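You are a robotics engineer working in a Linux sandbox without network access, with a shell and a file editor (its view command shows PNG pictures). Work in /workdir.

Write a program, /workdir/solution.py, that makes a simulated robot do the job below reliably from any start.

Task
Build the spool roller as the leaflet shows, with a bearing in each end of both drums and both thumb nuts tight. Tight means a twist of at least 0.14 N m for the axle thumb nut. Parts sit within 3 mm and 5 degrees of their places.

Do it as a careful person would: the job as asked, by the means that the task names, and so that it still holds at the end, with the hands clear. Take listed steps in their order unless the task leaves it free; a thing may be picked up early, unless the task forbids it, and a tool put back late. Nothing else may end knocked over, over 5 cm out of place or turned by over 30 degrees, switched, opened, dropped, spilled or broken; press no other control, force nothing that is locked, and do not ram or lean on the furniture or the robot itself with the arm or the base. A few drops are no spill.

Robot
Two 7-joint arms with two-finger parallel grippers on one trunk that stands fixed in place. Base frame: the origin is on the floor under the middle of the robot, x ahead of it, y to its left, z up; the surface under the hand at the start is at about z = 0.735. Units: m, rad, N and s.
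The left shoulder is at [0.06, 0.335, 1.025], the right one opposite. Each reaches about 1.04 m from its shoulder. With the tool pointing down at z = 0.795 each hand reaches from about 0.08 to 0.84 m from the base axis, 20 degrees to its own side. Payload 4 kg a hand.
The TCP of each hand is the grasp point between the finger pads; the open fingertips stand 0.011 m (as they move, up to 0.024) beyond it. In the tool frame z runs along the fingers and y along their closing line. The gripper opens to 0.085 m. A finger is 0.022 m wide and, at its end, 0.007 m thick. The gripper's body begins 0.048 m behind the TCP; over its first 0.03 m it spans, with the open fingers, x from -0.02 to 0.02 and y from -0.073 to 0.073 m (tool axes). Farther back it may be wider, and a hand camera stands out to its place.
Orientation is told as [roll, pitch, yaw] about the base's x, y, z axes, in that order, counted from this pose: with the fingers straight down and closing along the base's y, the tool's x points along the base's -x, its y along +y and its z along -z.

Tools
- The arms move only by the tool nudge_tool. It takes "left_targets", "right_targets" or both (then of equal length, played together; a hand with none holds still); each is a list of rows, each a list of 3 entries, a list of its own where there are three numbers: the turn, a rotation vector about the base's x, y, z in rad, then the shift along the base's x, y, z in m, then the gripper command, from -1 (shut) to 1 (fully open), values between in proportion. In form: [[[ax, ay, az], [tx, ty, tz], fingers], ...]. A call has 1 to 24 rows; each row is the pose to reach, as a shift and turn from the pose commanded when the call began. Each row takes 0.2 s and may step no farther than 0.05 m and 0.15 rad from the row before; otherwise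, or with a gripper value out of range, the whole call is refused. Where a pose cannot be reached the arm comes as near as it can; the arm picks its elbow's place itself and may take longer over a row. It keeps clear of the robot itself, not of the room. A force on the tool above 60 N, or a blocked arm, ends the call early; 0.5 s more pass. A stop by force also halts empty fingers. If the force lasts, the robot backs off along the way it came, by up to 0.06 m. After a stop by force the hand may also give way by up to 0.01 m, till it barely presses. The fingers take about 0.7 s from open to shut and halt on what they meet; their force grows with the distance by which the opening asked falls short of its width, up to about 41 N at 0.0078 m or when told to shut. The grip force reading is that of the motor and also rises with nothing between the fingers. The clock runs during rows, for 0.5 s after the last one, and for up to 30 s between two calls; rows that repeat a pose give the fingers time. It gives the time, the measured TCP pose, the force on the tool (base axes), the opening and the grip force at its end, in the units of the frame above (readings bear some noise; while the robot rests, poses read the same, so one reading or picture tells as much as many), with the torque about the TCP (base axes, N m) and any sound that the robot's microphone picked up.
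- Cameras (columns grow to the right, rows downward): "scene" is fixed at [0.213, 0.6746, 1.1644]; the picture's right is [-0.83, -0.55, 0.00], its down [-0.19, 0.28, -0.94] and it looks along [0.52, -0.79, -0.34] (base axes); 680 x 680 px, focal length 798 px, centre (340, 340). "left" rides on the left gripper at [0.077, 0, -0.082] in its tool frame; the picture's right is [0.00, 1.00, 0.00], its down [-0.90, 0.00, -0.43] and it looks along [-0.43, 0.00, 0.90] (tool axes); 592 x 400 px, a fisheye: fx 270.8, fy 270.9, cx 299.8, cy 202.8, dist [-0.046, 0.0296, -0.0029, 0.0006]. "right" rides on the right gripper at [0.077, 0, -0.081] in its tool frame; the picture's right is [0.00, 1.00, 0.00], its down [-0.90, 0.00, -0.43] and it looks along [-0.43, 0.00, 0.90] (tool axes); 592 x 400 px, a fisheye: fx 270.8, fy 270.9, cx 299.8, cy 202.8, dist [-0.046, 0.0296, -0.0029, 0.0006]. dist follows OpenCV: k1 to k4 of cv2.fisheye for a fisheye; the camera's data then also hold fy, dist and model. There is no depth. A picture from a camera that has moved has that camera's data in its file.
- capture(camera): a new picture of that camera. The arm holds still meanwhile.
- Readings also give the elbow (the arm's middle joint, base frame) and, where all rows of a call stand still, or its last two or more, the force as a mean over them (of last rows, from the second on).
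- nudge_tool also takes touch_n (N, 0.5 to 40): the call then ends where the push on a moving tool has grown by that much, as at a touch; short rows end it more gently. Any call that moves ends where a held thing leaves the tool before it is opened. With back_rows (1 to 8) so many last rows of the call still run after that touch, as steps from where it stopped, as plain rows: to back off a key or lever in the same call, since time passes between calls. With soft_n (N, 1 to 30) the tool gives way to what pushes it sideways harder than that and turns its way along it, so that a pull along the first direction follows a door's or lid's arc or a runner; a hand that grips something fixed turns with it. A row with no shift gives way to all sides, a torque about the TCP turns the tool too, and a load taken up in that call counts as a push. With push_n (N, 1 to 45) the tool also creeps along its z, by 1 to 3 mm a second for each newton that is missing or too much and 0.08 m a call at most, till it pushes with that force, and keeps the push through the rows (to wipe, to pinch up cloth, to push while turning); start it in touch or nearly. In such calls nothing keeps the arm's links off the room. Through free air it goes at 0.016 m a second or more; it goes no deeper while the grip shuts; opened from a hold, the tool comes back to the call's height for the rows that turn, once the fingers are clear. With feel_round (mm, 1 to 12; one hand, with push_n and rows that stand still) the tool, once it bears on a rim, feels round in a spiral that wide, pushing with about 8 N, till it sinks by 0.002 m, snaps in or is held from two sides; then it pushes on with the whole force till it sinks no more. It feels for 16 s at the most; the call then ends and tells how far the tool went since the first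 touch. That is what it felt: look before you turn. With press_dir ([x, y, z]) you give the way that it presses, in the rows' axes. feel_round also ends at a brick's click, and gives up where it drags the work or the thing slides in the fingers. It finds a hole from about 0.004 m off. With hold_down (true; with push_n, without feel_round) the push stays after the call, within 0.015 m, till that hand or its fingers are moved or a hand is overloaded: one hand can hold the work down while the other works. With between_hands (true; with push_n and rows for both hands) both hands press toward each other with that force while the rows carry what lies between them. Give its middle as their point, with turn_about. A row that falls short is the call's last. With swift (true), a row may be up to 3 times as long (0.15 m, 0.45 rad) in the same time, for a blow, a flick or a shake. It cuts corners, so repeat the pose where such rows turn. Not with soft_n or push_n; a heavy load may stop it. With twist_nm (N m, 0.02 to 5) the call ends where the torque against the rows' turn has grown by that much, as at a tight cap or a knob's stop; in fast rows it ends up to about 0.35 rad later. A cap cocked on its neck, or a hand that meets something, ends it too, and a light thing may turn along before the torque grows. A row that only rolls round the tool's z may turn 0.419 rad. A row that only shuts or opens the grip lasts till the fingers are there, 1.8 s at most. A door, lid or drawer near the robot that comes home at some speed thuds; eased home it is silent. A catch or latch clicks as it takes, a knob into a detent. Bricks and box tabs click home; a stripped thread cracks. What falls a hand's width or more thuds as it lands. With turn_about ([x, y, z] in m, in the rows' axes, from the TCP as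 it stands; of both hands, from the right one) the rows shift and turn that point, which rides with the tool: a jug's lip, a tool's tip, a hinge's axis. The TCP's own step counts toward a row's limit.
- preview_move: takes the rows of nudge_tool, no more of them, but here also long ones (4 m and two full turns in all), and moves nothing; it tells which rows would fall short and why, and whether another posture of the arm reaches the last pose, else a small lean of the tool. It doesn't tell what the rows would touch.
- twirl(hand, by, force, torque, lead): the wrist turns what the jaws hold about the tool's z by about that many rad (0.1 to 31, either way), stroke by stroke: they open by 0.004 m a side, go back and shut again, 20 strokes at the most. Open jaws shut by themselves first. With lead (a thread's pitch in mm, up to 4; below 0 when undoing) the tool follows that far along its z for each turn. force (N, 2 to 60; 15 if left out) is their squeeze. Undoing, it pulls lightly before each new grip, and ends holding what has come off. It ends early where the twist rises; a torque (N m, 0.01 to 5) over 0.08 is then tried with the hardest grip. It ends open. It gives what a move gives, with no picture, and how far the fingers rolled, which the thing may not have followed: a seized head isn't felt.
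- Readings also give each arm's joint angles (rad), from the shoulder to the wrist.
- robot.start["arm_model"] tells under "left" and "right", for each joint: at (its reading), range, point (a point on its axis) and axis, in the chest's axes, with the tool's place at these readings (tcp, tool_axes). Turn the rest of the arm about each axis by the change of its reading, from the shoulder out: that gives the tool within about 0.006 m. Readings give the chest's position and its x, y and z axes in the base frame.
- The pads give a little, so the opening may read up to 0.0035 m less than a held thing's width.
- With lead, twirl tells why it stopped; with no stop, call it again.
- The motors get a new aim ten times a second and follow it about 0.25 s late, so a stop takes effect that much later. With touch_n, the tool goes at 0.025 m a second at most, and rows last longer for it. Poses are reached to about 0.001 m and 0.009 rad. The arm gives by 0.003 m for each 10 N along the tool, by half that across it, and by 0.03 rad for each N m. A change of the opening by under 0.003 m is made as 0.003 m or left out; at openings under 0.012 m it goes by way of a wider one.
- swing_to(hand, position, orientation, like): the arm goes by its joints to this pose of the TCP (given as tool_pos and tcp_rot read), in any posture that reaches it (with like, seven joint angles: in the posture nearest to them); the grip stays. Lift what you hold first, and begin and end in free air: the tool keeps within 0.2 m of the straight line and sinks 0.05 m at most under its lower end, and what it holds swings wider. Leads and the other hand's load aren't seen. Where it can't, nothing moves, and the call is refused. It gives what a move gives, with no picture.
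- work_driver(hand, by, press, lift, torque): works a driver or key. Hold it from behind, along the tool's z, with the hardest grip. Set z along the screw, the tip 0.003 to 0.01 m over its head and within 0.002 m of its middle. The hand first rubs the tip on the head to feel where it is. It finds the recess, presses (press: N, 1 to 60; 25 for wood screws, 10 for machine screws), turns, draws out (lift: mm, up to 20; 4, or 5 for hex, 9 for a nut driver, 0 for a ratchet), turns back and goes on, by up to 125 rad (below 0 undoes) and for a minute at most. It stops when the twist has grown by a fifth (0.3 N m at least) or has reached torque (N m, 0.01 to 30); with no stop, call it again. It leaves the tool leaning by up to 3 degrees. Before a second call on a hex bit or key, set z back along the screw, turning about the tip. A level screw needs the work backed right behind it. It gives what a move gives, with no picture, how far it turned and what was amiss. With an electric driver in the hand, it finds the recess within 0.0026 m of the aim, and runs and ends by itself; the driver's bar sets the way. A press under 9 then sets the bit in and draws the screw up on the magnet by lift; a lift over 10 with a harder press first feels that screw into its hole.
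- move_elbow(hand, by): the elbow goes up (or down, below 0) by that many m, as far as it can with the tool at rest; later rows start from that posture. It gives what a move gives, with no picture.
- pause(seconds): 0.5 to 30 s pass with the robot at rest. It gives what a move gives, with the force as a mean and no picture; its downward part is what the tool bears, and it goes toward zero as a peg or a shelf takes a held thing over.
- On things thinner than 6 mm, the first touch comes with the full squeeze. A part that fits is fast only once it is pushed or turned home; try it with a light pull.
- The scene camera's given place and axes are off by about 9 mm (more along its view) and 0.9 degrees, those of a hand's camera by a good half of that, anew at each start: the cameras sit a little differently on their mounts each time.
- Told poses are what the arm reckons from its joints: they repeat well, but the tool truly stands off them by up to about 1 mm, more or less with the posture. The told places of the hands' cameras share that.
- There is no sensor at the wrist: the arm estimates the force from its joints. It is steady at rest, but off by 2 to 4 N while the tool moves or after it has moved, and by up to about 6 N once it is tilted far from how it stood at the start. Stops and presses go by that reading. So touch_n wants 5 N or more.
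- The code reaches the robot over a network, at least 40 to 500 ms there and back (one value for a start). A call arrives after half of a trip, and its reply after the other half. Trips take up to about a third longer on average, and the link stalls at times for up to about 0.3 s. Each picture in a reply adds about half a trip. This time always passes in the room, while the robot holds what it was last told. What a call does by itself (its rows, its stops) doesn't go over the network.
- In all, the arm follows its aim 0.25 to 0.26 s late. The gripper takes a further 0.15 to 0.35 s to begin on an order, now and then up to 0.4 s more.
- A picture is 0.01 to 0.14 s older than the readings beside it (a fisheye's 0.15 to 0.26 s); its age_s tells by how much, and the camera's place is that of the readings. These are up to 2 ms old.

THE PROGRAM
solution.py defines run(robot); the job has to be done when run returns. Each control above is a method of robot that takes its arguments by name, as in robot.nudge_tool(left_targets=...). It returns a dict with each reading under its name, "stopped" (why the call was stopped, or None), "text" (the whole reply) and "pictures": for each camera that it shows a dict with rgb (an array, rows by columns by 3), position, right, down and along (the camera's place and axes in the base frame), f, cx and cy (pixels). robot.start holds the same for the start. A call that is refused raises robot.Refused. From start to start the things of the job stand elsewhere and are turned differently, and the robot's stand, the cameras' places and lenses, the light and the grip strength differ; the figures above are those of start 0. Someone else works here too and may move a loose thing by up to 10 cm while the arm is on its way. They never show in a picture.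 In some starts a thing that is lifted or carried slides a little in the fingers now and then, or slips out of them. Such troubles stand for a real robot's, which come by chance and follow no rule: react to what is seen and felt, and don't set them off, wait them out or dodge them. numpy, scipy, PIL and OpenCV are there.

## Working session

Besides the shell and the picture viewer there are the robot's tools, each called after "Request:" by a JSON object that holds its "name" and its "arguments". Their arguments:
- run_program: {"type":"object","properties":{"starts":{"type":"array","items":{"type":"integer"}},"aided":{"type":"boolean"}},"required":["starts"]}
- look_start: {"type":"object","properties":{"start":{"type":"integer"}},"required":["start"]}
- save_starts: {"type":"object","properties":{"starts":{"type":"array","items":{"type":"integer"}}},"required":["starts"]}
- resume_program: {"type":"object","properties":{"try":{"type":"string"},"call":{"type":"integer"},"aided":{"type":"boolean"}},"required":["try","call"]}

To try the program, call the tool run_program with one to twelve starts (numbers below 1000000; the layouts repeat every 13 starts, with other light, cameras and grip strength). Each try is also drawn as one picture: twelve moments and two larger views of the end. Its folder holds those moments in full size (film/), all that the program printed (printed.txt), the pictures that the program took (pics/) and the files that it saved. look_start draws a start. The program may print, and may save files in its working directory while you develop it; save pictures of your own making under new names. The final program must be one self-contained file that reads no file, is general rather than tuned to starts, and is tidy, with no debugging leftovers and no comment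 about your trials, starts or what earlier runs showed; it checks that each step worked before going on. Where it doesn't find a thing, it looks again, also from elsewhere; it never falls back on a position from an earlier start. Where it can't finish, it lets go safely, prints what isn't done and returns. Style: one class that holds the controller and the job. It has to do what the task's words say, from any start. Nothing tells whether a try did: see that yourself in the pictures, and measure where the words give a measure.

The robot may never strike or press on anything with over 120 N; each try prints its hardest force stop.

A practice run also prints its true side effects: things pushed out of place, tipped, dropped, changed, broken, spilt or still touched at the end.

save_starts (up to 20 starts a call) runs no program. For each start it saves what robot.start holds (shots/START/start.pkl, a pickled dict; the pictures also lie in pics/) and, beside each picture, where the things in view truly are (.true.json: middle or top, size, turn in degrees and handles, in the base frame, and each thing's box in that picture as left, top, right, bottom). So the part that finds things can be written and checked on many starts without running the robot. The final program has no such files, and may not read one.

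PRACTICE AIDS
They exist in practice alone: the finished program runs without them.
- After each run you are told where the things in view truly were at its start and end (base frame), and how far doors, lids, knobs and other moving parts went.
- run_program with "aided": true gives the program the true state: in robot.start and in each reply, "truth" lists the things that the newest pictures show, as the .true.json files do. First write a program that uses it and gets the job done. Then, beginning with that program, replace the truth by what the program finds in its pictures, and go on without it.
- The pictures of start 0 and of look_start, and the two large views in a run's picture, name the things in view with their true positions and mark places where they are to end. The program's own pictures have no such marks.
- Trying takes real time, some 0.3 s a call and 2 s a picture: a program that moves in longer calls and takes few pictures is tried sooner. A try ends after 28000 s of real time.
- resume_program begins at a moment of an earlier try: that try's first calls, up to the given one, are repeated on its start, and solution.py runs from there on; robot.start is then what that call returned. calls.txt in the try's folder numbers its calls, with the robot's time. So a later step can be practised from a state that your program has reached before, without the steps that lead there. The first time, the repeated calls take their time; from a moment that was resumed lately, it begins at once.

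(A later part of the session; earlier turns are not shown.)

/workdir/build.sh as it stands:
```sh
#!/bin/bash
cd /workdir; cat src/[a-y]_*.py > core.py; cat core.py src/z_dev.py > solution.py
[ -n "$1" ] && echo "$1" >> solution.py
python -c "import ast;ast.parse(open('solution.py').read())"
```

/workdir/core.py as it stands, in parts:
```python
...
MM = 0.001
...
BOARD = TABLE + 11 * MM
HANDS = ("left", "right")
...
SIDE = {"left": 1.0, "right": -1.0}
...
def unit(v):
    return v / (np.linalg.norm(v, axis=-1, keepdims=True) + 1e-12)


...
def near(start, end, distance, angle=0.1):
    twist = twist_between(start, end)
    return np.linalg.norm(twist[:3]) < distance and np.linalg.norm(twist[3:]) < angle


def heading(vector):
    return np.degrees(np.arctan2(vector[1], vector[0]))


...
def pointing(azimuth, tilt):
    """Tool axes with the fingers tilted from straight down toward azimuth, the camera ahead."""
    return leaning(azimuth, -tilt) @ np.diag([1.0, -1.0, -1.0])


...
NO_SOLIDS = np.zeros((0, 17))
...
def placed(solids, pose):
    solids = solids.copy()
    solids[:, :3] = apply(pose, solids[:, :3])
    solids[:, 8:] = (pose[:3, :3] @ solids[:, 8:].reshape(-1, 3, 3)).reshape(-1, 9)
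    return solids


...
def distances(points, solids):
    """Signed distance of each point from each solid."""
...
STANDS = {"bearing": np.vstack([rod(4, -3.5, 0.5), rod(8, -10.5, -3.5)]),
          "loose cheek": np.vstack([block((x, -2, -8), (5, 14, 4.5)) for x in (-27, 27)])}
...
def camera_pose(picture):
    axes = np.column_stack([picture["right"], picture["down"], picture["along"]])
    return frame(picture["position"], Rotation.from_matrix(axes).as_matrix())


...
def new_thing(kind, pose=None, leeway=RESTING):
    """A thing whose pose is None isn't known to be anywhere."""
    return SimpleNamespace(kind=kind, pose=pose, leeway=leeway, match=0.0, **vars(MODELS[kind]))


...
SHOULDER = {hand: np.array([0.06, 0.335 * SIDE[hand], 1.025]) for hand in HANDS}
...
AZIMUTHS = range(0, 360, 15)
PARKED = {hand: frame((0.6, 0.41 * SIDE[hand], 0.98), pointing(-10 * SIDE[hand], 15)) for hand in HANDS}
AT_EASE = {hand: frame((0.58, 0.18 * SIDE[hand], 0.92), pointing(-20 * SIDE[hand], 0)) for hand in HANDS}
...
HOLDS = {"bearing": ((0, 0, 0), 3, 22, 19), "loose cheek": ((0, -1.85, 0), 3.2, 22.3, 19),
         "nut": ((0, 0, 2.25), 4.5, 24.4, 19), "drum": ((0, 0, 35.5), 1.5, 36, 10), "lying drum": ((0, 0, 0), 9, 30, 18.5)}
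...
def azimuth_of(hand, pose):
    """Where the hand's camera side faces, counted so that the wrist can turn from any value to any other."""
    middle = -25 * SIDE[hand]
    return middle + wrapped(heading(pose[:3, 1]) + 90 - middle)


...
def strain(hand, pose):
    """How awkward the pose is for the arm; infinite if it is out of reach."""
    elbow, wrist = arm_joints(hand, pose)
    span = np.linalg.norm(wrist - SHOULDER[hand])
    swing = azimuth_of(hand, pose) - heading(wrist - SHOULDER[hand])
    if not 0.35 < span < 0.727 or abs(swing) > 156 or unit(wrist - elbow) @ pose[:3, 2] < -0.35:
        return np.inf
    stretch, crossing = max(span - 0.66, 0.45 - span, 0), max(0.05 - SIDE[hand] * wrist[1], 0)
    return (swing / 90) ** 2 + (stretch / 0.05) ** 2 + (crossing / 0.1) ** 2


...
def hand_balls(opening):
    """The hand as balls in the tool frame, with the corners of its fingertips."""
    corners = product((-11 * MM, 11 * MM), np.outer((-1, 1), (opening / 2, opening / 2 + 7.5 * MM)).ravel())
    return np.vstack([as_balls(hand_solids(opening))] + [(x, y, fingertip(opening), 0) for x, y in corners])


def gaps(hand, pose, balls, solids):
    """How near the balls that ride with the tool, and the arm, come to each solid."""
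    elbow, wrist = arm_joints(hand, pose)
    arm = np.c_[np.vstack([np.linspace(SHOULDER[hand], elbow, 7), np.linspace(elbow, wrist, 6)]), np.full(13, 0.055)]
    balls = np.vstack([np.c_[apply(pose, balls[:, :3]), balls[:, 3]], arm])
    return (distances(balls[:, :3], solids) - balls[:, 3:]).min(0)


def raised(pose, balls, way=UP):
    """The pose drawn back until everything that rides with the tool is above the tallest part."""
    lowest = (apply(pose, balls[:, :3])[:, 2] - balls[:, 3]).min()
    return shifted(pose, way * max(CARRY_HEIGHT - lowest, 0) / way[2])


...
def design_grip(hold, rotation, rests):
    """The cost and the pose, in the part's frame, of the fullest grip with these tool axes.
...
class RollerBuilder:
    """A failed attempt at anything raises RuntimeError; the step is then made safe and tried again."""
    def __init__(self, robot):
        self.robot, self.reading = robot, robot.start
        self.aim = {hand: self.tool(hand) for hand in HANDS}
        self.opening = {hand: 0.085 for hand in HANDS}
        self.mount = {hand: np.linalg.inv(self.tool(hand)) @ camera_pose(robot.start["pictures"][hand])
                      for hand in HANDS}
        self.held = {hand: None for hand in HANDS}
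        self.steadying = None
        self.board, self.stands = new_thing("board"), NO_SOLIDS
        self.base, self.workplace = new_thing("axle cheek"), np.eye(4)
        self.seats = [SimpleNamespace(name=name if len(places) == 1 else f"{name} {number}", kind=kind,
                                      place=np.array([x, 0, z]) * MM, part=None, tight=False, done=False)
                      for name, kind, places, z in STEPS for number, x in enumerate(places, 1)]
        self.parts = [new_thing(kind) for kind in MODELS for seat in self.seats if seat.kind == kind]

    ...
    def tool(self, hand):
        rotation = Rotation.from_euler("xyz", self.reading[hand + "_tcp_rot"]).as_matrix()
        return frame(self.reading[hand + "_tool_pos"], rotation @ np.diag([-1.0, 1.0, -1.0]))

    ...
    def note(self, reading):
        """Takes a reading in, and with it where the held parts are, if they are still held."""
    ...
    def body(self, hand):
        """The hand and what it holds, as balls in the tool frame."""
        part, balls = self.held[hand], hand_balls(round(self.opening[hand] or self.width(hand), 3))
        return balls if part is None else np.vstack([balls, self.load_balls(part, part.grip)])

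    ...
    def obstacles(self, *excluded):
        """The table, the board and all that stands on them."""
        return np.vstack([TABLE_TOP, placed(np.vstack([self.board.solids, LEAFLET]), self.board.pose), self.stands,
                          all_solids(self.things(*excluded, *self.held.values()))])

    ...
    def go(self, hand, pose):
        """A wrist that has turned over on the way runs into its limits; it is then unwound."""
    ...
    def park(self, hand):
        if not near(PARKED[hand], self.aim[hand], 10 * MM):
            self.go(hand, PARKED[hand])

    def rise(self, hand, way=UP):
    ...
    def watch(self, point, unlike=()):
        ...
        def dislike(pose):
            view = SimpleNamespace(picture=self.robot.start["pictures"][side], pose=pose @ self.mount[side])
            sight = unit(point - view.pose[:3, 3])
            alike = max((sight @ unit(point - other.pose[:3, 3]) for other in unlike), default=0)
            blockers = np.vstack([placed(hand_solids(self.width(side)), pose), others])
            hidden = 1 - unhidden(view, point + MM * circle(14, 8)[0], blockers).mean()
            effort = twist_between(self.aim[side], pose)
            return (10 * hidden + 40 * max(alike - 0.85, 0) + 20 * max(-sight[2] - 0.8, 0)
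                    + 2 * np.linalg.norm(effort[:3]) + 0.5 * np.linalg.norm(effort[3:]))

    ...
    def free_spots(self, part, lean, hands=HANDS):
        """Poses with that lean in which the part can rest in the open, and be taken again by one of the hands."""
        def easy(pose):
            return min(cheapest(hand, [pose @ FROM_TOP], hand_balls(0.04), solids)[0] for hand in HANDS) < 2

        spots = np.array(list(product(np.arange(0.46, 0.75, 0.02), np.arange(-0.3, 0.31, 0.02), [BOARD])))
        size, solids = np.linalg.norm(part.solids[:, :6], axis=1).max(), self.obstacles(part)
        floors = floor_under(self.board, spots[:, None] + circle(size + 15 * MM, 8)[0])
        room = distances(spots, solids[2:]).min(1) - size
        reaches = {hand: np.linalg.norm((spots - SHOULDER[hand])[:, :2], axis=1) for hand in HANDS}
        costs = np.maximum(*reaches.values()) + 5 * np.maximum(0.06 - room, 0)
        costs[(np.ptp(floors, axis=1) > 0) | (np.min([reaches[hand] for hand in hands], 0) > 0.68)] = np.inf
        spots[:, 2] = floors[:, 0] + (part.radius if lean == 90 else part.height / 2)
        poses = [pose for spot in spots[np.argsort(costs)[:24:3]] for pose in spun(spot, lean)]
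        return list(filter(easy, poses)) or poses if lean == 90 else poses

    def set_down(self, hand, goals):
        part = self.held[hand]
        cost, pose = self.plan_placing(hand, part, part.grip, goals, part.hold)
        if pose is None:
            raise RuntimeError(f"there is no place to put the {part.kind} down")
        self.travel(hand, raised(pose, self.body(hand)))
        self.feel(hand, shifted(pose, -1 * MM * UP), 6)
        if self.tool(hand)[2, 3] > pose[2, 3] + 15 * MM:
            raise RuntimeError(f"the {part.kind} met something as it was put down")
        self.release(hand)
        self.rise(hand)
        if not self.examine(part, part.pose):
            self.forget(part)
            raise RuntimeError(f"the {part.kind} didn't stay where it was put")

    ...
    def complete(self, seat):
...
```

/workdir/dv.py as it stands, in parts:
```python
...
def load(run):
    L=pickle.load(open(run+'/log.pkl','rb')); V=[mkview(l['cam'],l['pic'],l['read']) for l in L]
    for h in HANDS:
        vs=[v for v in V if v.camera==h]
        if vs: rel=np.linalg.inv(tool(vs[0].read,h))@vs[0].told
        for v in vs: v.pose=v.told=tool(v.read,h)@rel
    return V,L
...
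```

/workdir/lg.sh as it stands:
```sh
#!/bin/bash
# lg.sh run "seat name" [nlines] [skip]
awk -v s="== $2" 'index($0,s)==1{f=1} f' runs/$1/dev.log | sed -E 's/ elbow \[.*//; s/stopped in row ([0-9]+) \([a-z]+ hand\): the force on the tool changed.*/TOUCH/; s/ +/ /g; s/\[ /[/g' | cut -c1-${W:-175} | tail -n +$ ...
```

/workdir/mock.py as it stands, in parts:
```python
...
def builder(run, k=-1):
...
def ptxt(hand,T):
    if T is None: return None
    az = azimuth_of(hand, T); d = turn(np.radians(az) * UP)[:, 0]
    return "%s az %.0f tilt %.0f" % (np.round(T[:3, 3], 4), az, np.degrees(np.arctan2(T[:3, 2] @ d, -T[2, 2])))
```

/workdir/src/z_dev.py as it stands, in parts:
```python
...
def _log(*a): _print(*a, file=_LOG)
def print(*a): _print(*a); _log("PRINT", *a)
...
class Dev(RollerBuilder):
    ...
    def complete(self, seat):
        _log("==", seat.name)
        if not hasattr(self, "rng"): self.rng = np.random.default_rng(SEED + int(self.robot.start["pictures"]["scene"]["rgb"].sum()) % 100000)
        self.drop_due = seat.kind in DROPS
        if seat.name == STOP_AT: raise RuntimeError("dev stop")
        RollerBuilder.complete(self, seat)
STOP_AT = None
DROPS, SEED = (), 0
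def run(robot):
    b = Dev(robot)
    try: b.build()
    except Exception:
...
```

```bash
cd /workdir && cat t30.py mock.py; W=190 ./lg.sh 020_start20 "loose cheek" 40
```

```text
"""kinematic test of fetch for dropped parts"""
import sys, time, collections
from mock import *
class Kin(RollerBuilder):
    def tool(self, hand): return self.aim[hand] if hasattr(self,'aim') else RollerBuilder.tool(self,hand)
    def width(self, hand): return self.opening[hand] or (self.held[hand].hold[2]*MM if self.held[hand] is not None else 0.02)
    def follow(self, hand, poses, turning=0.14, **stops):
        if poses: self.aim[hand]=poses[-1]
        p=self.held[hand]
        if p is not None: p.pose=self.aim[hand]@np.linalg.inv(p.grip)
        return True
    def go(self, hand, pose): self.follow(hand, self.way(hand,pose))
    def travel(self, hand, pose):
        if self.steadying != OTHER[hand]: self.park(OTHER[hand])
        self.go(hand,pose)
    def look(self, hand): return None
    def measure(self, thing, view): pass
    def grasp(self, hand, width, what, slack=0): self.opening[hand]=0
    def examine(self, thing, pose, views=()):
        lean=90*round(tilt_of(pose)/90)
        if thing.kind!='nut' and lean==180: lean=0
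        z=floor_under(self.board,pose[:3,3])+(thing.radius if lean==90 else thing.height/2)
        self.steps.append('%d(%.0fmm)'%(lean,(pose[2,3]-z)*1e3))
        thing.pose=frame(np.r_[pose[:2,3],z], pose[:3,:3] if thing.colour==ORANGE else leaning(heading(pose[:3,2]),lean)); return True
def scene(run, stage):
    S=shots(run); s=S[12]
    r=R(); r.start=pickle.load(open('shots/0/start.pkl','rb'))
    b=Kin(r); b.board=new_thing('board', s['board']); b.base=copy_of(s['things'][0]); parts=[copy_of(t) for t in s['things'][1:]]
    b.parts=parts; b.aim=dict(PARKED); b.opening={h:0.04 for h in HANDS}
    for p in parts:
        if p.stand: b.stands=np.vstack([b.stands,placed(STANDS[p.kind],p.pose)])
    for seat in b.seats:
        if seat.name==stage: break
        seat.part=[p for p in b.parts if p.kind==seat.kind][0]; b.join(seat)
    return b,seat
rng=np.random.default_rng(int(sys.argv[3]) if len(sys.argv)>3 else 0)
stage=sys.argv[1]; N=int(sys.argv[2]); res=collections.Counter()
for run in ('018_start18','018_start17','018_start24'):
    import mock; _S=shots(run); shots=lambda r,_S=_S:_S
    for n in range(N):
        b,seat=scene(run,stage); b.steps=[]
        same=[p for p in b.parts if p.kind==seat.kind]; part=same[0]; b.parts=[p for p in b.parts if p.kind!=seat.kind or p is part]
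        while True:
            xy=b.board.pose[:2,3]+rng.uniform(-1,1,2)*(0.2,0.33); az=rng.uniform(0,360)
            lean=rng.choice({'nut':[0,90,180,61,110],'bearing':[0,0,90,90,25,50],'drum':[90,90,0],'loose cheek':[0]}[seat.kind])
            h=part.radius*abs(np.sin(np.radians(lean)))+part.height/2*abs(np.cos(np.radians(lean)))
            part.pose=frame(np.r_[xy,floor_under(b.board,np.r_[xy,0])+h],leaning(az,lean))
            balls=as_balls(placed(part.solids,part.pose))
            if (distances(balls[:,:3],b.obstacles(part))-balls[:,3:]).min()>-(1.5 if seat.kind=='loose cheek' else 0.3)*MM: break
        p0=part.pose; t=time.process_time()
        try:
            if seat.kind=='nut':
                st=b.plan_stroke(seat); goals=b.seat_poses(seat, st.azimuths[:3], (AXLE_TIP + 7) * MM - seat.place[2])
                hand=b.fetch(seat,goals,{st.tilt:0},[st.hand])
            else:
                goals=b.seat_poses(seat); hand=b.fetch(seat,goals,FITTING_TILTS[seat.kind])
            b.travel(hand,raised(b.fitting_pose(hand,goals),b.body(hand))); out='ok'
        except RuntimeError as e: out=str(e)
        res[(lean,out,len(b.steps))]+=1
        if out!='ok' or len(b.steps)>2: print(run[-2:],np.round(p0[:3,3],3),'az %.0f lean %d'%(az,lean),b.steps,out,'room %.0f'%(1e3*(distances(balls[:,:3],b.obstacles(part)[2:])-balls[:,3:]).min()),'%.1fs'%(time.process_time()-t))
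    shots=mock.shots
for k in sorted(res): print(k,res[k])
import pickle, sys, numpy as np
import core
from core import *
np.set_printoptions(suppress=True, precision=4, linewidth=200)
class _U(pickle.Unpickler):
    pass
def shots(run): return pickle.load(open(f'runs/{run}/shots.pkl','rb'))
class R:
    class Refused(Exception): pass
def builder(run, k=-1):
    S=shots(run); s=S[k]
    r=R(); r.start=pickle.load(open('shots/0/start.pkl','rb'))
    b=RollerBuilder(r); b.board=new_thing('board', s['board'])
    b.base=s['things'][0]; b.parts=s['things'][1:]
    b.mount[s['hand']]=s['mount']
    for p in b.parts:
        if p.stand and abs(p.pose[2,3]-BOARD-p.height/2-p.stand)<1e-3: b.stands=np.vstack([b.stands,placed(STANDS[p.kind],p.pose)])
    return b,S
def ptxt(hand,T):
    if T is None: return None
    az = azimuth_of(hand, T); d = turn(np.radians(az) * UP)[:, 0]
    return "%s az %.0f tilt %.0f" % (np.round(T[:3, 3], 4), az, np.degrees(np.arctan2(T[:3, 2] @ d, -T[2, 2])))
== loose cheek
 plan 0.3s to lean 0 loose cheek left cost 4.02 [0.787 0.0325 0.7737] az -90 tilt 45 point [-1.5 0. 20. ]
 858.1 go l [0.7865 0.032 0.8848] az -90 tilt 45 err [-0.5 -0.5 -0.4] 0.007 w 37.2 f 0 F [1.8, -0.6, -0.5] Tz -0.35 
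 look #82 left (pick)
 measure loose cheek match 0.94 at [0.7897 0.0204 0.7585] lean 0.0 yaw -90.1 moved [0. 1. 0.] [-0. 0. -0.1] TRUE err [-0.3 0.5 0.5] tilt 0 yaw -90.0
 861.1 pick l [0.7873 0.0336 0.886 ] az -90 tilt 45 err [0.2 0.1 0.8] 0.004 w 37.2 f 0 F [2.8, -0.5, -1.5] Tz -0.47 
 864.9 approach l [0.7872 0.0338 0.8086] az -90 tilt 45 err [0.1 0.3 -0.1] 0.005 w 37.2 f 0 F [2.4, 1.1, -1.3] Tz -0.47 
 look #83 left (pick)
 measure loose cheek match 0.89 at [0.7896 0.0201 0.7585] lean 0.0 yaw -90.0 moved [-0.1 -0.3 0. ] [-0. -0. 0.1] TRUE err [-0.4 0.1 0.5] tilt 0 yaw -90.0
 867.6 pick l [0.7871 0.0331 0.8091] az -90 tilt 45 err [0.2 -0.1 0.1] 0.006 w 37.2 f 0 F [1.9, 0.3, -1.4] Tz -0.46 
 869.8 approach l [0.7864 0.033 0.7734] az -90 tilt 45 err [-0.5 -0.2 -0.3] 0.006 w 37.2 f 0 F [1.0, -0.9, -1.5] Tz -0.17 
 871.4 set_finge l [0.7864 0.0331 0.7739] az -90 tilt 45 err [-0.5 -0.1 0.2] 0.006 w 22.0 f 43 F [0.8, -1.3, -0.6] Tz -0.15 
 877.4 rise l [0.7871 0.0334 0.8846] az -90 tilt 45 err [0.2 0.2 -1.1] 0.006 w 22.0 f 43 F [1.0, 0.0, -1.2] Tz -0.34 
 INJECTED DROP at [0.7223 0.0394 0.8857] az -90 tilt 45 share 0.41
 882.3 go l [0.7227 0.0398 0.8849] az -90 tilt 45 err [97.4 -9. -0.7] 0.010 w 0.0 f 34 F [1.2, -2.0, -2.9] Tz -0.34 
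PRINT loose cheek: the loose cheek slipped out of the left hand
 883.7 set_finge l [0.7227 0.0398 0.8849] az -90 tilt 45 err [0.4 0.4 -0.8] 0.004 w 32.0 f 0 F [1.3, -1.8, -3.0] Tz -0.35 
 886.4 go l [0.6364 0.1819 0.8961] az -60 tilt 37 err [0.6 -0.7 -0.5] 0.003 w 40.0 f 0 F [1.1, 0.2, 0.2] Tz -0.22 
 look #84 left (watch)
 890.9 go l [0.5998 0.4101 0.9803] az -10 tilt 15 err [-0.2 0.1 0.3] 0.007 w 40.0 f 0 F [5.2, 0.5, -3.8] Tz -0.15 
 893.7 go r [0.6037 -0.1009 0.8956] az 45 tilt 37 err [-0.7 0.4 -0.1] 0.006 w 47.2 f 0 F [1.9, -0.9, -2.4] Tz 0.10 
 look #85 right (watch)
 adopt loose cheek match 0.85 at [0.7311 0.0269 0.7495] lean 0.0 yaw -89.9 TRUE err [0.1 -0.1 0.5] tilt 0 yaw -90.0
 plan 0.2s to lean 0 None
 plan 0.6s to lean 0 None
PRINT loose cheek: no hand can take the loose cheek
 900.5 go r [0.49 0.0186 0.8951] az -0 tilt 37 err [0.2 0.1 -0.6] 0.005 w 47.2 f 0 F [-1.2, 1.0, -2.8] Tz -0.14 
 look #86 right (watch)
 904.8 go r [0.5789 -0.137 0.8966] az 60 tilt 37 err [-0.9 0.4 0.9] 0.005 w 47.2 f 0 F [1.5, -0.8, -2.0] Tz 0.21 
 look #87 right (watch)
 adopt axle cheek match 0.93 at [0.6696 0.0201 0.7495] lean 0.0 yaw -90.7 TRUE err [-0.4 1.2 0. ] tilt 0 yaw -91.0
 908.7 go r [0.6042 -0.1004 0.8956] az 45 tilt 37 err [0.3 -0. -0.1] 0.003 w 47.2 f 0 F [0.1, -1.1, -2.4] Tz 0.04 
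 look #88 right (watch)
 913.1 go r [0.5995 -0.4108 0.9797] az 10 tilt 15 err [-0.5 -0.8 -0.3] 0.004 w 47.2 f 0 F [-1.3, 0.1, -1.7] Tz -0.05 
 916.2 go l [0.6409 0.184 0.8965] az -60 tilt 37 err [-0.2 1.2 -0.1] 0.006 w 40.0 f 0 F [3.4, -0.1, -1.2] Tz -0.43 
 look #89 left (watch)
 adopt loose cheek match 0.83 at [0.7304 0.0272 0.7495] lean 0.0 yaw -89.8 TRUE err [-0.6 0.2 0.5] tilt 0 yaw -90.0
 920.4 go l [0.5964 0.2887 0.8971] az -60 tilt 37 err [-0.1 -1.5 0.5] 0.003 w 40.0 f 0 F [0.2, 2.4, -1.3] Tz -0.28 
 look #90 left (watch)
 924.8 go l [0.6 0.4106 0.9801] az -10 tilt 15 err [0. 0.6 0.1] 0.004 w 40.0 f 0 F [2.5, 0.8, -1.7] Tz -0.06 
```

```bash
cd /workdir && cat > t32.py <<'E'
from mock import *
import core
b,S=builder('020_start20',86)
part=[p for p in b.parts if p.kind=='loose cheek'][0]
print(part.pose, [p.kind for p in b.parts], len(b.base.solids))
b.stands=np.vstack([b.stands, placed(STANDS['loose cheek'], S[82]['things'][[t.kind for t in S[82]['things']].index('loose cheek')].pose)])
solids=b.obstacles(part)
hold=HOLDS['loose cheek']
for tilt in (0,15,30,45):
  for flip in (1,-1):
    rot=pointing(90-90*flip,tilt)
    c,g=design_grip(hold,rot,[(part.pose,BOARD)])
    for hand in HANDS:
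        pose=part.pose@g
        out=[]
        for op in (22.3,30,38.3):
            G=gaps(hand,pose,hand_balls(op*MM),solids); out.append((round(G.min()*1e3,1),G.argmin()))
        print(tilt,flip,hand,ptxt(hand,pose),round(c,2),round(strain(hand,pose),2),round(strain(hand,raised(pose,hand_balls(0.03))),2),out)
print(solids[:,:6]*1e3)
E
python t32.py
```

```text
[[ 0.0023  1.      0.      0.7311]
 [-1.      0.0023 -0.      0.0269]
 [-0.     -0.      1.      0.7495]
 [ 0.      0.      0.      1.    ]] ['loose cheek', 'nut', 'nut'] 19
0 1 left [0.7293 0.0269 0.7715] az -90 tilt -0 0.57 inf inf [(np.float64(1.7), np.int64(1)), (np.float64(2.2), np.int64(1)), (np.float64(3.0), np.int64(1))]
0 1 right [0.7293 0.0269 0.7715] az -90 tilt -0 0.57 inf inf [(np.float64(1.7), np.int64(1)), (np.float64(2.2), np.int64(1)), (np.float64(3.0), np.int64(1))]
0 -1 left [0.7293 0.0269 0.7715] az 90 tilt 0 0.57 inf inf [(np.float64(1.7), np.int64(1)), (np.float64(2.2), np.int64(1)), (np.float64(3.0), np.int64(1))]
0 -1 right [0.7293 0.0269 0.7715] az 90 tilt 0 0.57 inf inf [(np.float64(1.7), np.int64(1)), (np.float64(2.2), np.int64(1)), (np.float64(3.0), np.int64(1))]
15 1 left [0.7293 0.025  0.7733] az -90 tilt 15 1.53 1.58 2.32 [(np.float64(-3.6), np.int64(18)), (np.float64(-3.6), np.int64(18)), (np.float64(-3.6), np.int64(18))]
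15 1 right [0.7293 0.025  0.7733] az -90 tilt 15 1.53 inf inf [(np.float64(-3.6), np.int64(18)), (np.float64(-3.6), np.int64(18)), (np.float64(-3.6), np.int64(18))]
15 -1 left [0.7293 0.0288 0.7733] az 90 tilt 15 1.53 inf inf [(np.float64(1.4), np.int64(1)), (np.float64(1.9), np.int64(1)), (np.float64(2.7), np.int64(1))]
15 -1 right [0.7293 0.0288 0.7733] az 90 tilt 15 1.53 inf inf [(np.float64(1.4), np.int64(1)), (np.float64(1.9), np.int64(1)), (np.float64(2.7), np.int64(1))]
30 1 left [0.7293 0.0321 0.7736] az -90 tilt 30 2.57 1.0 1.29 [(np.float64(-16.3), np.int64(18)), (np.float64(-16.3), np.int64(18)), (np.float64(-16.3), np.int64(18))]
30 1 right [0.7293 0.0321 0.7736] az -90 tilt 30 2.57 inf inf [(np.float64(-16.3), np.int64(18)), (np.float64(-16.3), np.int64(18)), (np.float64(-16.3), np.int64(18))]
30 -1 left [0.7293 0.0216 0.7736] az 90 tilt 30 2.57 inf inf [(np.float64(-9.8), np.int64(21)), (np.float64(-9.8), np.int64(21)), (np.float64(-9.8), np.int64(21))]
30 -1 right [0.7293 0.0216 0.7736] az 90 tilt 30 2.57 1.29 1.71 [(np.float64(-9.8), np.int64(21)), (np.float64(-9.8), np.int64(21)), (np.float64(-9.8), np.int64(21))]
45 1 left [0.7293 0.0382 0.7721] az -90 tilt 45 3.56 0.94 0.98 [(np.float64(-11.7), np.int64(18)), (np.float64(-11.7), np.int64(18)), (np.float64(-11.7), np.int64(18))]
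45 1 right [0.7293 0.0382 0.7721] az -90 tilt 45 3.56 inf inf [(np.float64(-11.7), np.int64(18)), (np.float64(-11.7), np.int64(18)), (np.float64(-11.7), np.int64(18))]
45 -1 left [0.7293 0.0156 0.7721] az 90 tilt 45 3.56 inf inf [(np.float64(-14.4), np.int64(19)), (np.float64(-14.4), np.int64(19)), (np.float64(-14.4), np.int64(19))]
45 -1 right [0.7293 0.0156 0.7721] az 90 tilt 45 3.56 0.99 1.07 [(np.float64(-14.4), np.int64(19)), (np.float64(-14.4), np.int64(19)), (np.float64(-14.4), np.int64(19))]
[[ 700.        0.      685.      900.     1200.       50.    ]
 [ 705.4404   19.4974  740.3398  300.      150.        5.5   ]
 [ 945.4707   19.5283  860.7793  225.       25.      150.    ]
 [ 787.7309   47.449   750.503     5.       14.        4.5   ]
 [ 787.6382   -6.551   750.5033    5.       14.        4.5   ]
 [ 667.8364   18.5588  749.5258   50.       10.5       3.5   ]
 [ 670.7801   68.5122  749.5267   14.6      14.6       3.5   ]
 [ 659.801    69.7197  749.5264   14.5      11.5       3.5   ]
 [ 652.0668   83.8682  749.5264    6.        3.5       3.5   ]
 [ 670.7785   68.5114  797.5267    4.        4.       44.5   ]
 [ 668.8919  -31.47    749.525    14.6      14.6       3.5   ]
 [ 657.875   -32.2621  749.5246   14.5      11.5       3.5   ]
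 [ 649.612   -46.1086  749.5241    6.        3.5       3.5   ]
 [ 668.8902  -31.4708  797.525     4.        4.       44.5   ]
 [ 670.7799   68.512   756.5267   11.       11.        3.5   ]
 [ 668.8916  -31.4701  756.525    11.       11.        3.5   ]
 [ 670.7787   68.5115  791.0267   15.       15.       37.    ]
 [ 670.7799   68.5121  755.5267   18.       18.        1.5   ]
 [ 670.7775   68.5109  826.5267   18.       18.        1.5   ]
 [ 668.8905  -31.4707  791.025    15.       15.       37.    ]
 [ 668.8917  -31.4701  755.525    18.       18.        1.5   ]
 [ 668.8892  -31.4713  826.525    18.       18.        1.5   ]
 [ 670.7775   68.5109  825.5267   11.       11.        3.5   ]
 [ 668.8893  -31.4713  825.525    11.       11.        3.5   ]
 [ 686.4696  134.3583  755.25     12.2      12.2       4.75  ]
 [ 686.4696  134.3583  748.25      7.5       7.5       2.25  ]
 [ 539.2343  -68.6583  748.194    12.2      12.2       4.75  ]
 [ 546.1728  -67.7815  748.4913    7.5       7.5       2.25  ]]
```

```bash
cd /workdir && python - <<'E'
import re
p='src/e_builder.py'; s=open(p).read()
s=s.replace('''        self.robot, self.reading = robot, robot.start
''','''        self.robot, self.reading, self.cameras = robot, robot.start, robot.start["pictures"]
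''')
s=s.replace('''        self.mount = {hand: np.linalg.inv(self.tool(hand)) @ camera_pose(robot.start["pictures"][hand])
                      for hand in HANDS}
''','''        self.mount = {hand: np.linalg.inv(self.tool(hand)) @ camera_pose(self.cameras[hand]) for hand in HANDS}
''')
s=s.replace('self.robot.start["pictures"]','self.cameras')
s=s.replace('''        if not near(PARKED[hand], self.aim[hand], 10 * MM):
            self.go(hand, PARKED[hand])
''','''        pose = raised(PARKED[hand], self.body(hand))
        if not near(pose, self.aim[hand], 10 * MM):
            self.go(hand, pose)
''')
s=s.replace('''        self.board, self.stands = new_thing("board"), NO_SOLIDS
''','''        self.board, self.stands, self.bad_spots = new_thing("board"), NO_SOLIDS, NO_SOLIDS
''')
s=s.replace('''        room = distances(spots, solids[2:]).min(1) - size
''','''        room = distances(spots, np.vstack([solids[2:], self.bad_spots])).min(1) - size
''')
s=s.replace('''        if self.tool(hand)[2, 3] > pose[2, 3] + 15 * MM:
''','''        if self.tool(hand)[2, 3] > pose[2, 3] + max(15 * MM, part.height / 2):
            self.bad_spots = np.vstack([self.bad_spots, placed(part.solids, pose @ np.linalg.inv(part.grip))])
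''')
open(p,'w').write(s)
p='src/d_planning.py'; s=open(p).read()
s=s.replace("(0.6, 0.41 * SIDE[hand], 0.98)","(0.6, 0.41 * SIDE[hand], 0.89)")
s=s.replace('''    swing = azimuth_of(hand, pose) - heading(wrist - SHOULDER[hand])
    if not 0.35 < span < 0.727 or abs(swing) > 156 or unit(wrist - elbow) @ pose[:3, 2] < -0.35:
        return np.inf
''','''    facing = heading(wrist - SHOULDER[hand])
    swing, bend = azimuth_of(hand, pose) - facing, unit(wrist - elbow) @ pose[:3, 2]
    if not 0.35 < span < 0.727 or SIDE[hand] * facing < -55 or abs(swing) > 156 or bend < -0.35:
        return np.inf
''')
open(p,'w').write(s)
p='src/z_dev.py'; s=open(p).read()
s=s.replace('''        if not hasattr(self, "rng"):''','''        if not RESUME:
            self.note(self.robot.pause(seconds=0.5))
            pickle.dump({k: v for k, v in vars(self).items() if k not in ("robot", "rng")}, open("state_%s.pkl" % seat.name.replace(" ", "_"), "wb"))
            _log("STATE", seat.name, self.reading["time"])
        if not hasattr(self, "rng"):''')
s=s.replace('int(self.robot.start["pictures"]["scene"]["rgb"].sum())','int(self.cameras["scene"]["rgb"].sum())')
s=s.replace('''        RollerBuilder.complete(self, seat)
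''','''        if not seat.done: RollerBuilder.complete(self, seat)
    def survey(self):
        if not RESUME: RollerBuilder.survey(self)
''')
s=s.replace('''        _log("==", seat.name)
''','''        if seat.done: return
        _log("==", seat.name)
''')
s=s.replace('''DROPS, SEED = (), 0
def run(robot):
    b = Dev(robot)
''','''DROPS, SEED, RESUME = (), 0, None
def run(robot):
    if RESUME:
        b = Dev.__new__(Dev); b.__dict__.update(pickle.load(open(RESUME, "rb"))); b.robot = robot
        _log("RESUMED", b.reading["time"], robot.start["time"])
    else: b = Dev(robot)
''')
open(p,'w').write(s)
E
./build.sh; head -5 runs/020_start17/calls.txt; grep -n "cameras" core.py
```

```text
1 6.0 s nudge_tool
2 8.2 s nudge_tool
3 9.3 s pause
4 9.4 s capture
5 11.4 s nudge_tool
847:        self.robot, self.reading, self.cameras = robot, robot.start, robot.start["pictures"]
850:        self.mount = {hand: np.linalg.inv(self.tool(hand)) @ camera_pose(self.cameras[hand]) for hand in HANDS}
1009:            view = SimpleNamespace(picture=self.cameras[side], pose=pose @ self.mount[side])
1126:        views = [self.view_of(picture, camera_pose(picture)) for picture in self.cameras.values()]
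1280:            view = SimpleNamespace(picture=self.cameras[hand], pose=pose @ self.mount[hand])
```

Request:
{"name": "run_program", "arguments": {"starts": [40,41,42,47,48,51], "aided": true}}

```text
start 40: the program ran to its end; ended at 1023 s after 561 calls; force stops 0; side effects: none; picture: runs/021_start40/film.png
truly, at the start (base frame, m): drum bearing middle [0.635, 0.155, 0.756], turned -90.0 degrees; roller drum middle [0.713, 0.207, 0.783], turned -113.0 degrees; drum bearing middle [0.655, 0.215, 0.756], turned -90.0 degrees; drum bearing middle [0.635, -0.115, 0.756], turned -90.0 degrees; roller drum middle [0.706, -0.254, 0.783], turned -140.0 degrees; drum bearing middle [0.655, -0.175, 0.756], turned -90.0 degrees; loose cheek middle [0.786, 0.02, 0.758], turned -90.0 degrees; axle thumb nut middle [0.546, 0.097, 0.746], turned 113.0 degrees; axle thumb nut middle [0.591, -0.098, 0.753], turned -4.0 degrees; axle cheek middle [0.666, 0.02, 0.794], turned -90.0 degrees; spool roller kit board middle [0.705, 0.02, 0.746], turned -90.0 degrees
truly, at the end (base frame, m): roller drum middle [0.671, 0.07, 0.791], turned -117.0 degrees; roller drum middle [0.669, -0.029, 0.791], turned -141.0 degrees; loose cheek middle [0.666, 0.021, 0.832], turned -91.0 degrees; axle thumb nut middle [0.669, -0.03, 0.844], turned -100.0 degrees; axle thumb nut middle [0.671, 0.07, 0.844], turned 146.0 degrees; axle cheek middle [0.666, 0.02, 0.794], turned -91.0 degrees; spool roller kit board middle [0.705, 0.02, 0.746], turned -90.0 degrees
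lower bearing 1: in place
lower bearing 2: in place
drum 1: in place
drum 2: in place
upper bearing 1: in place
upper bearing 2: in place
loose cheek: in place
thumb nut 1: in place
thumb nut 2: in place
The spool roller is built.

start 41: the program ran to its end; ended at 1044 s after 557 calls; force stops 0; side effects: none; picture: runs/021_start41/film.png
truly, at the start (base frame, m): drum bearing middle [0.635, 0.155, 0.756], turned -90.0 degrees; roller drum middle [0.702, 0.287, 0.783], turned -9.0 degrees; drum bearing middle [0.655, 0.215, 0.756], turned -90.0 degrees; drum bearing middle [0.635, -0.115, 0.756], turned -90.0 degrees; roller drum middle [0.648, -0.244, 0.783], turned 167.0 degrees; drum bearing middle [0.655, -0.175, 0.756], turned -90.0 degrees; loose cheek middle [0.786, 0.02, 0.758], turned -90.0 degrees; axle thumb nut middle [0.674, 0.161, 0.753], turned 25.0 degrees; axle thumb nut middle [0.547, -0.037, 0.746], turned 120.0 degrees; axle cheek middle [0.666, 0.02, 0.794], turned -90.0 degrees; spool roller kit board middle [0.705, 0.02, 0.746], turned -90.0 degrees
truly, at the end (base frame, m): roller drum middle [0.669, 0.07, 0.791], turned -9.0 degrees; roller drum middle [0.663, -0.029, 0.791], turned 166.0 degrees; loose cheek middle [0.662, 0.021, 0.832], turned -94.0 degrees; axle thumb nut middle [0.67, 0.07, 0.844], turned 145.0 degrees; axle thumb nut middle [0.663, -0.029, 0.844], turned -103.0 degrees; axle cheek middle [0.662, 0.021, 0.794], turned -94.0 degrees; spool roller kit board middle [0.705, 0.02, 0.746], turned -90.0 degrees
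lower bearing 1: in place
lower bearing 2: in place
drum 1: in place
drum 2: in place
upper bearing 1: in place
upper bearing 2: in place
loose cheek: the loose cheek had stuck on its axle
loose cheek: in place
thumb nut 1: in place
thumb nut 2: in place
The spool roller is built.

start 42: the program ran to its end; ended at 1067 s after 534 calls; force stops 0; side effects: none; picture: runs/021_start42/film.png
truly, at the start (base frame, m): drum bearing middle [0.635, 0.155, 0.756], turned -90.0 degrees; roller drum middle [0.696, 0.287, 0.783], turned 135.0 degrees; drum bearing middle [0.655, 0.215, 0.756], turned -90.0 degrees; drum bearing middle [0.635, -0.115, 0.756], turned -90.0 degrees; roller drum middle [0.776, -0.23, 0.783], turned 25.0 degrees; drum bearing middle [0.655, -0.175, 0.756], turned -90.0 degrees; loose cheek middle [0.786, 0.02, 0.758], turned -90.0 degrees; axle thumb nut middle [0.547, 0.131, 0.746], turned -82.0 degrees; axle thumb nut middle [0.578, -0.107, 0.753], turned 141.0 degrees; axle cheek middle [0.666, 0.02, 0.794], turned -90.0 degrees
truly, at the end (base frame, m): roller drum middle [0.669, 0.07, 0.791], turned 132.0 degrees; roller drum middle [0.667, -0.029, 0.791], turned 27.0 degrees; loose cheek middle [0.664, 0.021, 0.832], turned -92.0 degrees; axle thumb nut middle [0.667, -0.029, 0.844], turned 51.0 degrees; axle thumb nut middle [0.67, 0.071, 0.844], turned -67.0 degrees; axle cheek middle [0.664, 0.021, 0.794], turned -92.0 degrees; spool roller kit board middle [0.705, 0.02, 0.746], turned -90.0 degrees
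lower bearing 1: in place
lower bearing 2: in place
drum 1: in place
drum 2: in place
upper bearing 1: in place
upper bearing 2: in place
loose cheek: in place
thumb nut 1: in place
thumb nut 2: in place
The spool roller is built.

start 47: the program ran to its end; ended at 1421 s after 797 calls; force stops 0; side effects: none; picture: runs/021_start47/film.png
truly, at the start (base frame, m): drum bearing middle [0.635, 0.155, 0.756], turned -90.0 degrees; roller drum middle [0.678, 0.309, 0.783], turned 53.0 degrees; drum bearing middle [0.655, 0.215, 0.756], turned -90.0 degrees; drum bearing middle [0.635, -0.115, 0.756], turned -90.0 degrees; roller drum middle [0.694, -0.241, 0.783], turned -65.0 degrees; drum bearing middle [0.655, -0.175, 0.756], turned -90.0 degrees; loose cheek middle [0.786, 0.02, 0.758], turned -90.0 degrees; axle thumb nut middle [0.591, 0.183, 0.753], turned 126.0 degrees; axle thumb nut middle [0.547, -0.132, 0.747], turned -47.0 degrees; axle cheek middle [0.666, 0.02, 0.794], turned -90.0 degrees; spool roller kit board middle [0.705, 0.02, 0.746], turned -90.0 degrees
truly, at the end (base frame, m): roller drum middle [0.67, 0.069, 0.791], turned 57.0 degrees; roller drum middle [0.663, -0.03, 0.791], turned -65.0 degrees; loose cheek middle [0.663, 0.02, 0.832], turned -94.0 degrees; axle thumb nut middle [0.67, 0.07, 0.844], turned -118.0 degrees; axle thumb nut middle [0.663, -0.03, 0.844], turned 99.0 degrees; axle cheek middle [0.662, 0.02, 0.794], turned -94.0 degrees; spool roller kit board middle [0.705, 0.02, 0.746], turned -90.0 degrees
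lower bearing 1: in place
lower bearing 2: in place
drum 1: in place
drum 2: in place
upper bearing 1: in place
upper bearing 2: in place
loose cheek: the loose cheek had stuck on its axle
loose cheek: in place
thumb nut 1: in place
thumb nut 2: the axle cheek is no longer where it was
thumb nut 2: the right hand met something on its way to the nut
thumb nut 2: the right hand didn't get hold of the nut
thumb nut 2: the right hand didn't get hold of the nut
thumb nut 2: in place
The spool roller is built.

start 48: the program ran to its end; ended at 1236 s after 598 calls; force stops 0; side effects: none; picture: runs/021_start48/film.png
truly, at the start (base frame, m): drum bearing middle [0.635, 0.155, 0.756], turned -90.0 degrees; roller drum middle [0.779, 0.176, 0.783], turned 75.0 degrees; drum bearing middle [0.655, 0.215, 0.756], turned -90.0 degrees; drum bearing middle [0.635, -0.115, 0.756], turned -90.0 degrees; roller drum middle [0.75, -0.224, 0.783], turned -111.0 degrees; drum bearing middle [0.655, -0.175, 0.756], turned -90.0 degrees; loose cheek middle [0.786, 0.02, 0.758], turned -90.0 degrees; axle thumb nut middle [0.528, 0.144, 0.742], turned -133.0 degrees; axle thumb nut middle [0.594, -0.079, 0.753], turned -159.0 degrees; axle cheek middle [0.666, 0.02, 0.794], turned -90.0 degrees; spool roller kit board middle [0.705, 0.02, 0.746], turned -90.0 degrees
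truly, at the end (base frame, m): roller drum middle [0.672, 0.071, 0.791], turned 72.0 degrees; roller drum middle [0.665, -0.028, 0.791], turned -114.0 degrees; loose cheek middle [0.664, 0.022, 0.832], turned -95.0 degrees; axle thumb nut middle [0.665, -0.028, 0.844], turned 163.0 degrees; axle thumb nut middle [0.673, 0.071, 0.844], turned -27.0 degrees; axle cheek middle [0.665, 0.022, 0.794], turned -95.0 degrees; spool roller kit board middle [0.705, 0.02, 0.746], turned -90.0 degrees
lower bearing 1: in place
lower bearing 2: in place
drum 1: in place
drum 2: in place
upper bearing 1: in place
upper bearing 2: in place
loose cheek: in place
thumb nut 1: in place
thumb nut 2: the nut is no longer where it was
thumb nut 2: in place
The spool roller is built.

start 51: the program ran to its end; ended at 1059 s after 523 calls; force stops 0; side effects: none; picture: runs/021_start51/film.png
truly, at the start (base frame, m): drum bearing middle [0.635, 0.155, 0.756], turned -90.0 degrees; roller drum middle [0.814, 0.18, 0.783], turned 11.0 degrees; drum bearing middle [0.655, 0.215, 0.756], turned -90.0 degrees; drum bearing middle [0.635, -0.115, 0.756], turned -90.0 degrees; roller drum middle [0.602, -0.26, 0.783], turned -59.0 degrees; drum bearing middle [0.655, -0.175, 0.756], turned -90.0 degrees; loose cheek middle [0.786, 0.02, 0.758], turned -90.0 degrees; axle thumb nut middle [0.575, 0.184, 0.753], turned -144.0 degrees; axle thumb nut middle [0.596, -0.049, 0.753], turned -39.0 degrees; axle cheek middle [0.666, 0.02, 0.794], turned -90.0 degrees; spool roller kit board middle [0.705, 0.02, 0.746], turned -90.0 degrees
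truly, at the end (base frame, m): roller drum middle [0.67, 0.069, 0.791], turned 6.0 degrees; roller drum middle [0.666, -0.031, 0.791], turned -58.0 degrees; loose cheek middle [0.664, 0.019, 0.832], turned -92.0 degrees; axle thumb nut middle [0.67, 0.069, 0.844], turned -25.0 degrees; axle thumb nut middle [0.666, -0.031, 0.844], turned 84.0 degrees; axle cheek middle [0.664, 0.019, 0.794], turned -92.0 degrees; spool roller kit board middle [0.705, 0.02, 0.746], turned -90.0 degrees
lower bearing 1: in place
lower bearing 2: in place
drum 1: in place
drum 2: in place
upper bearing 1: in place
upper bearing 2: in place
loose cheek: in place
thumb nut 1: in place
thumb nut 2: in place
The spool roller is built.
```

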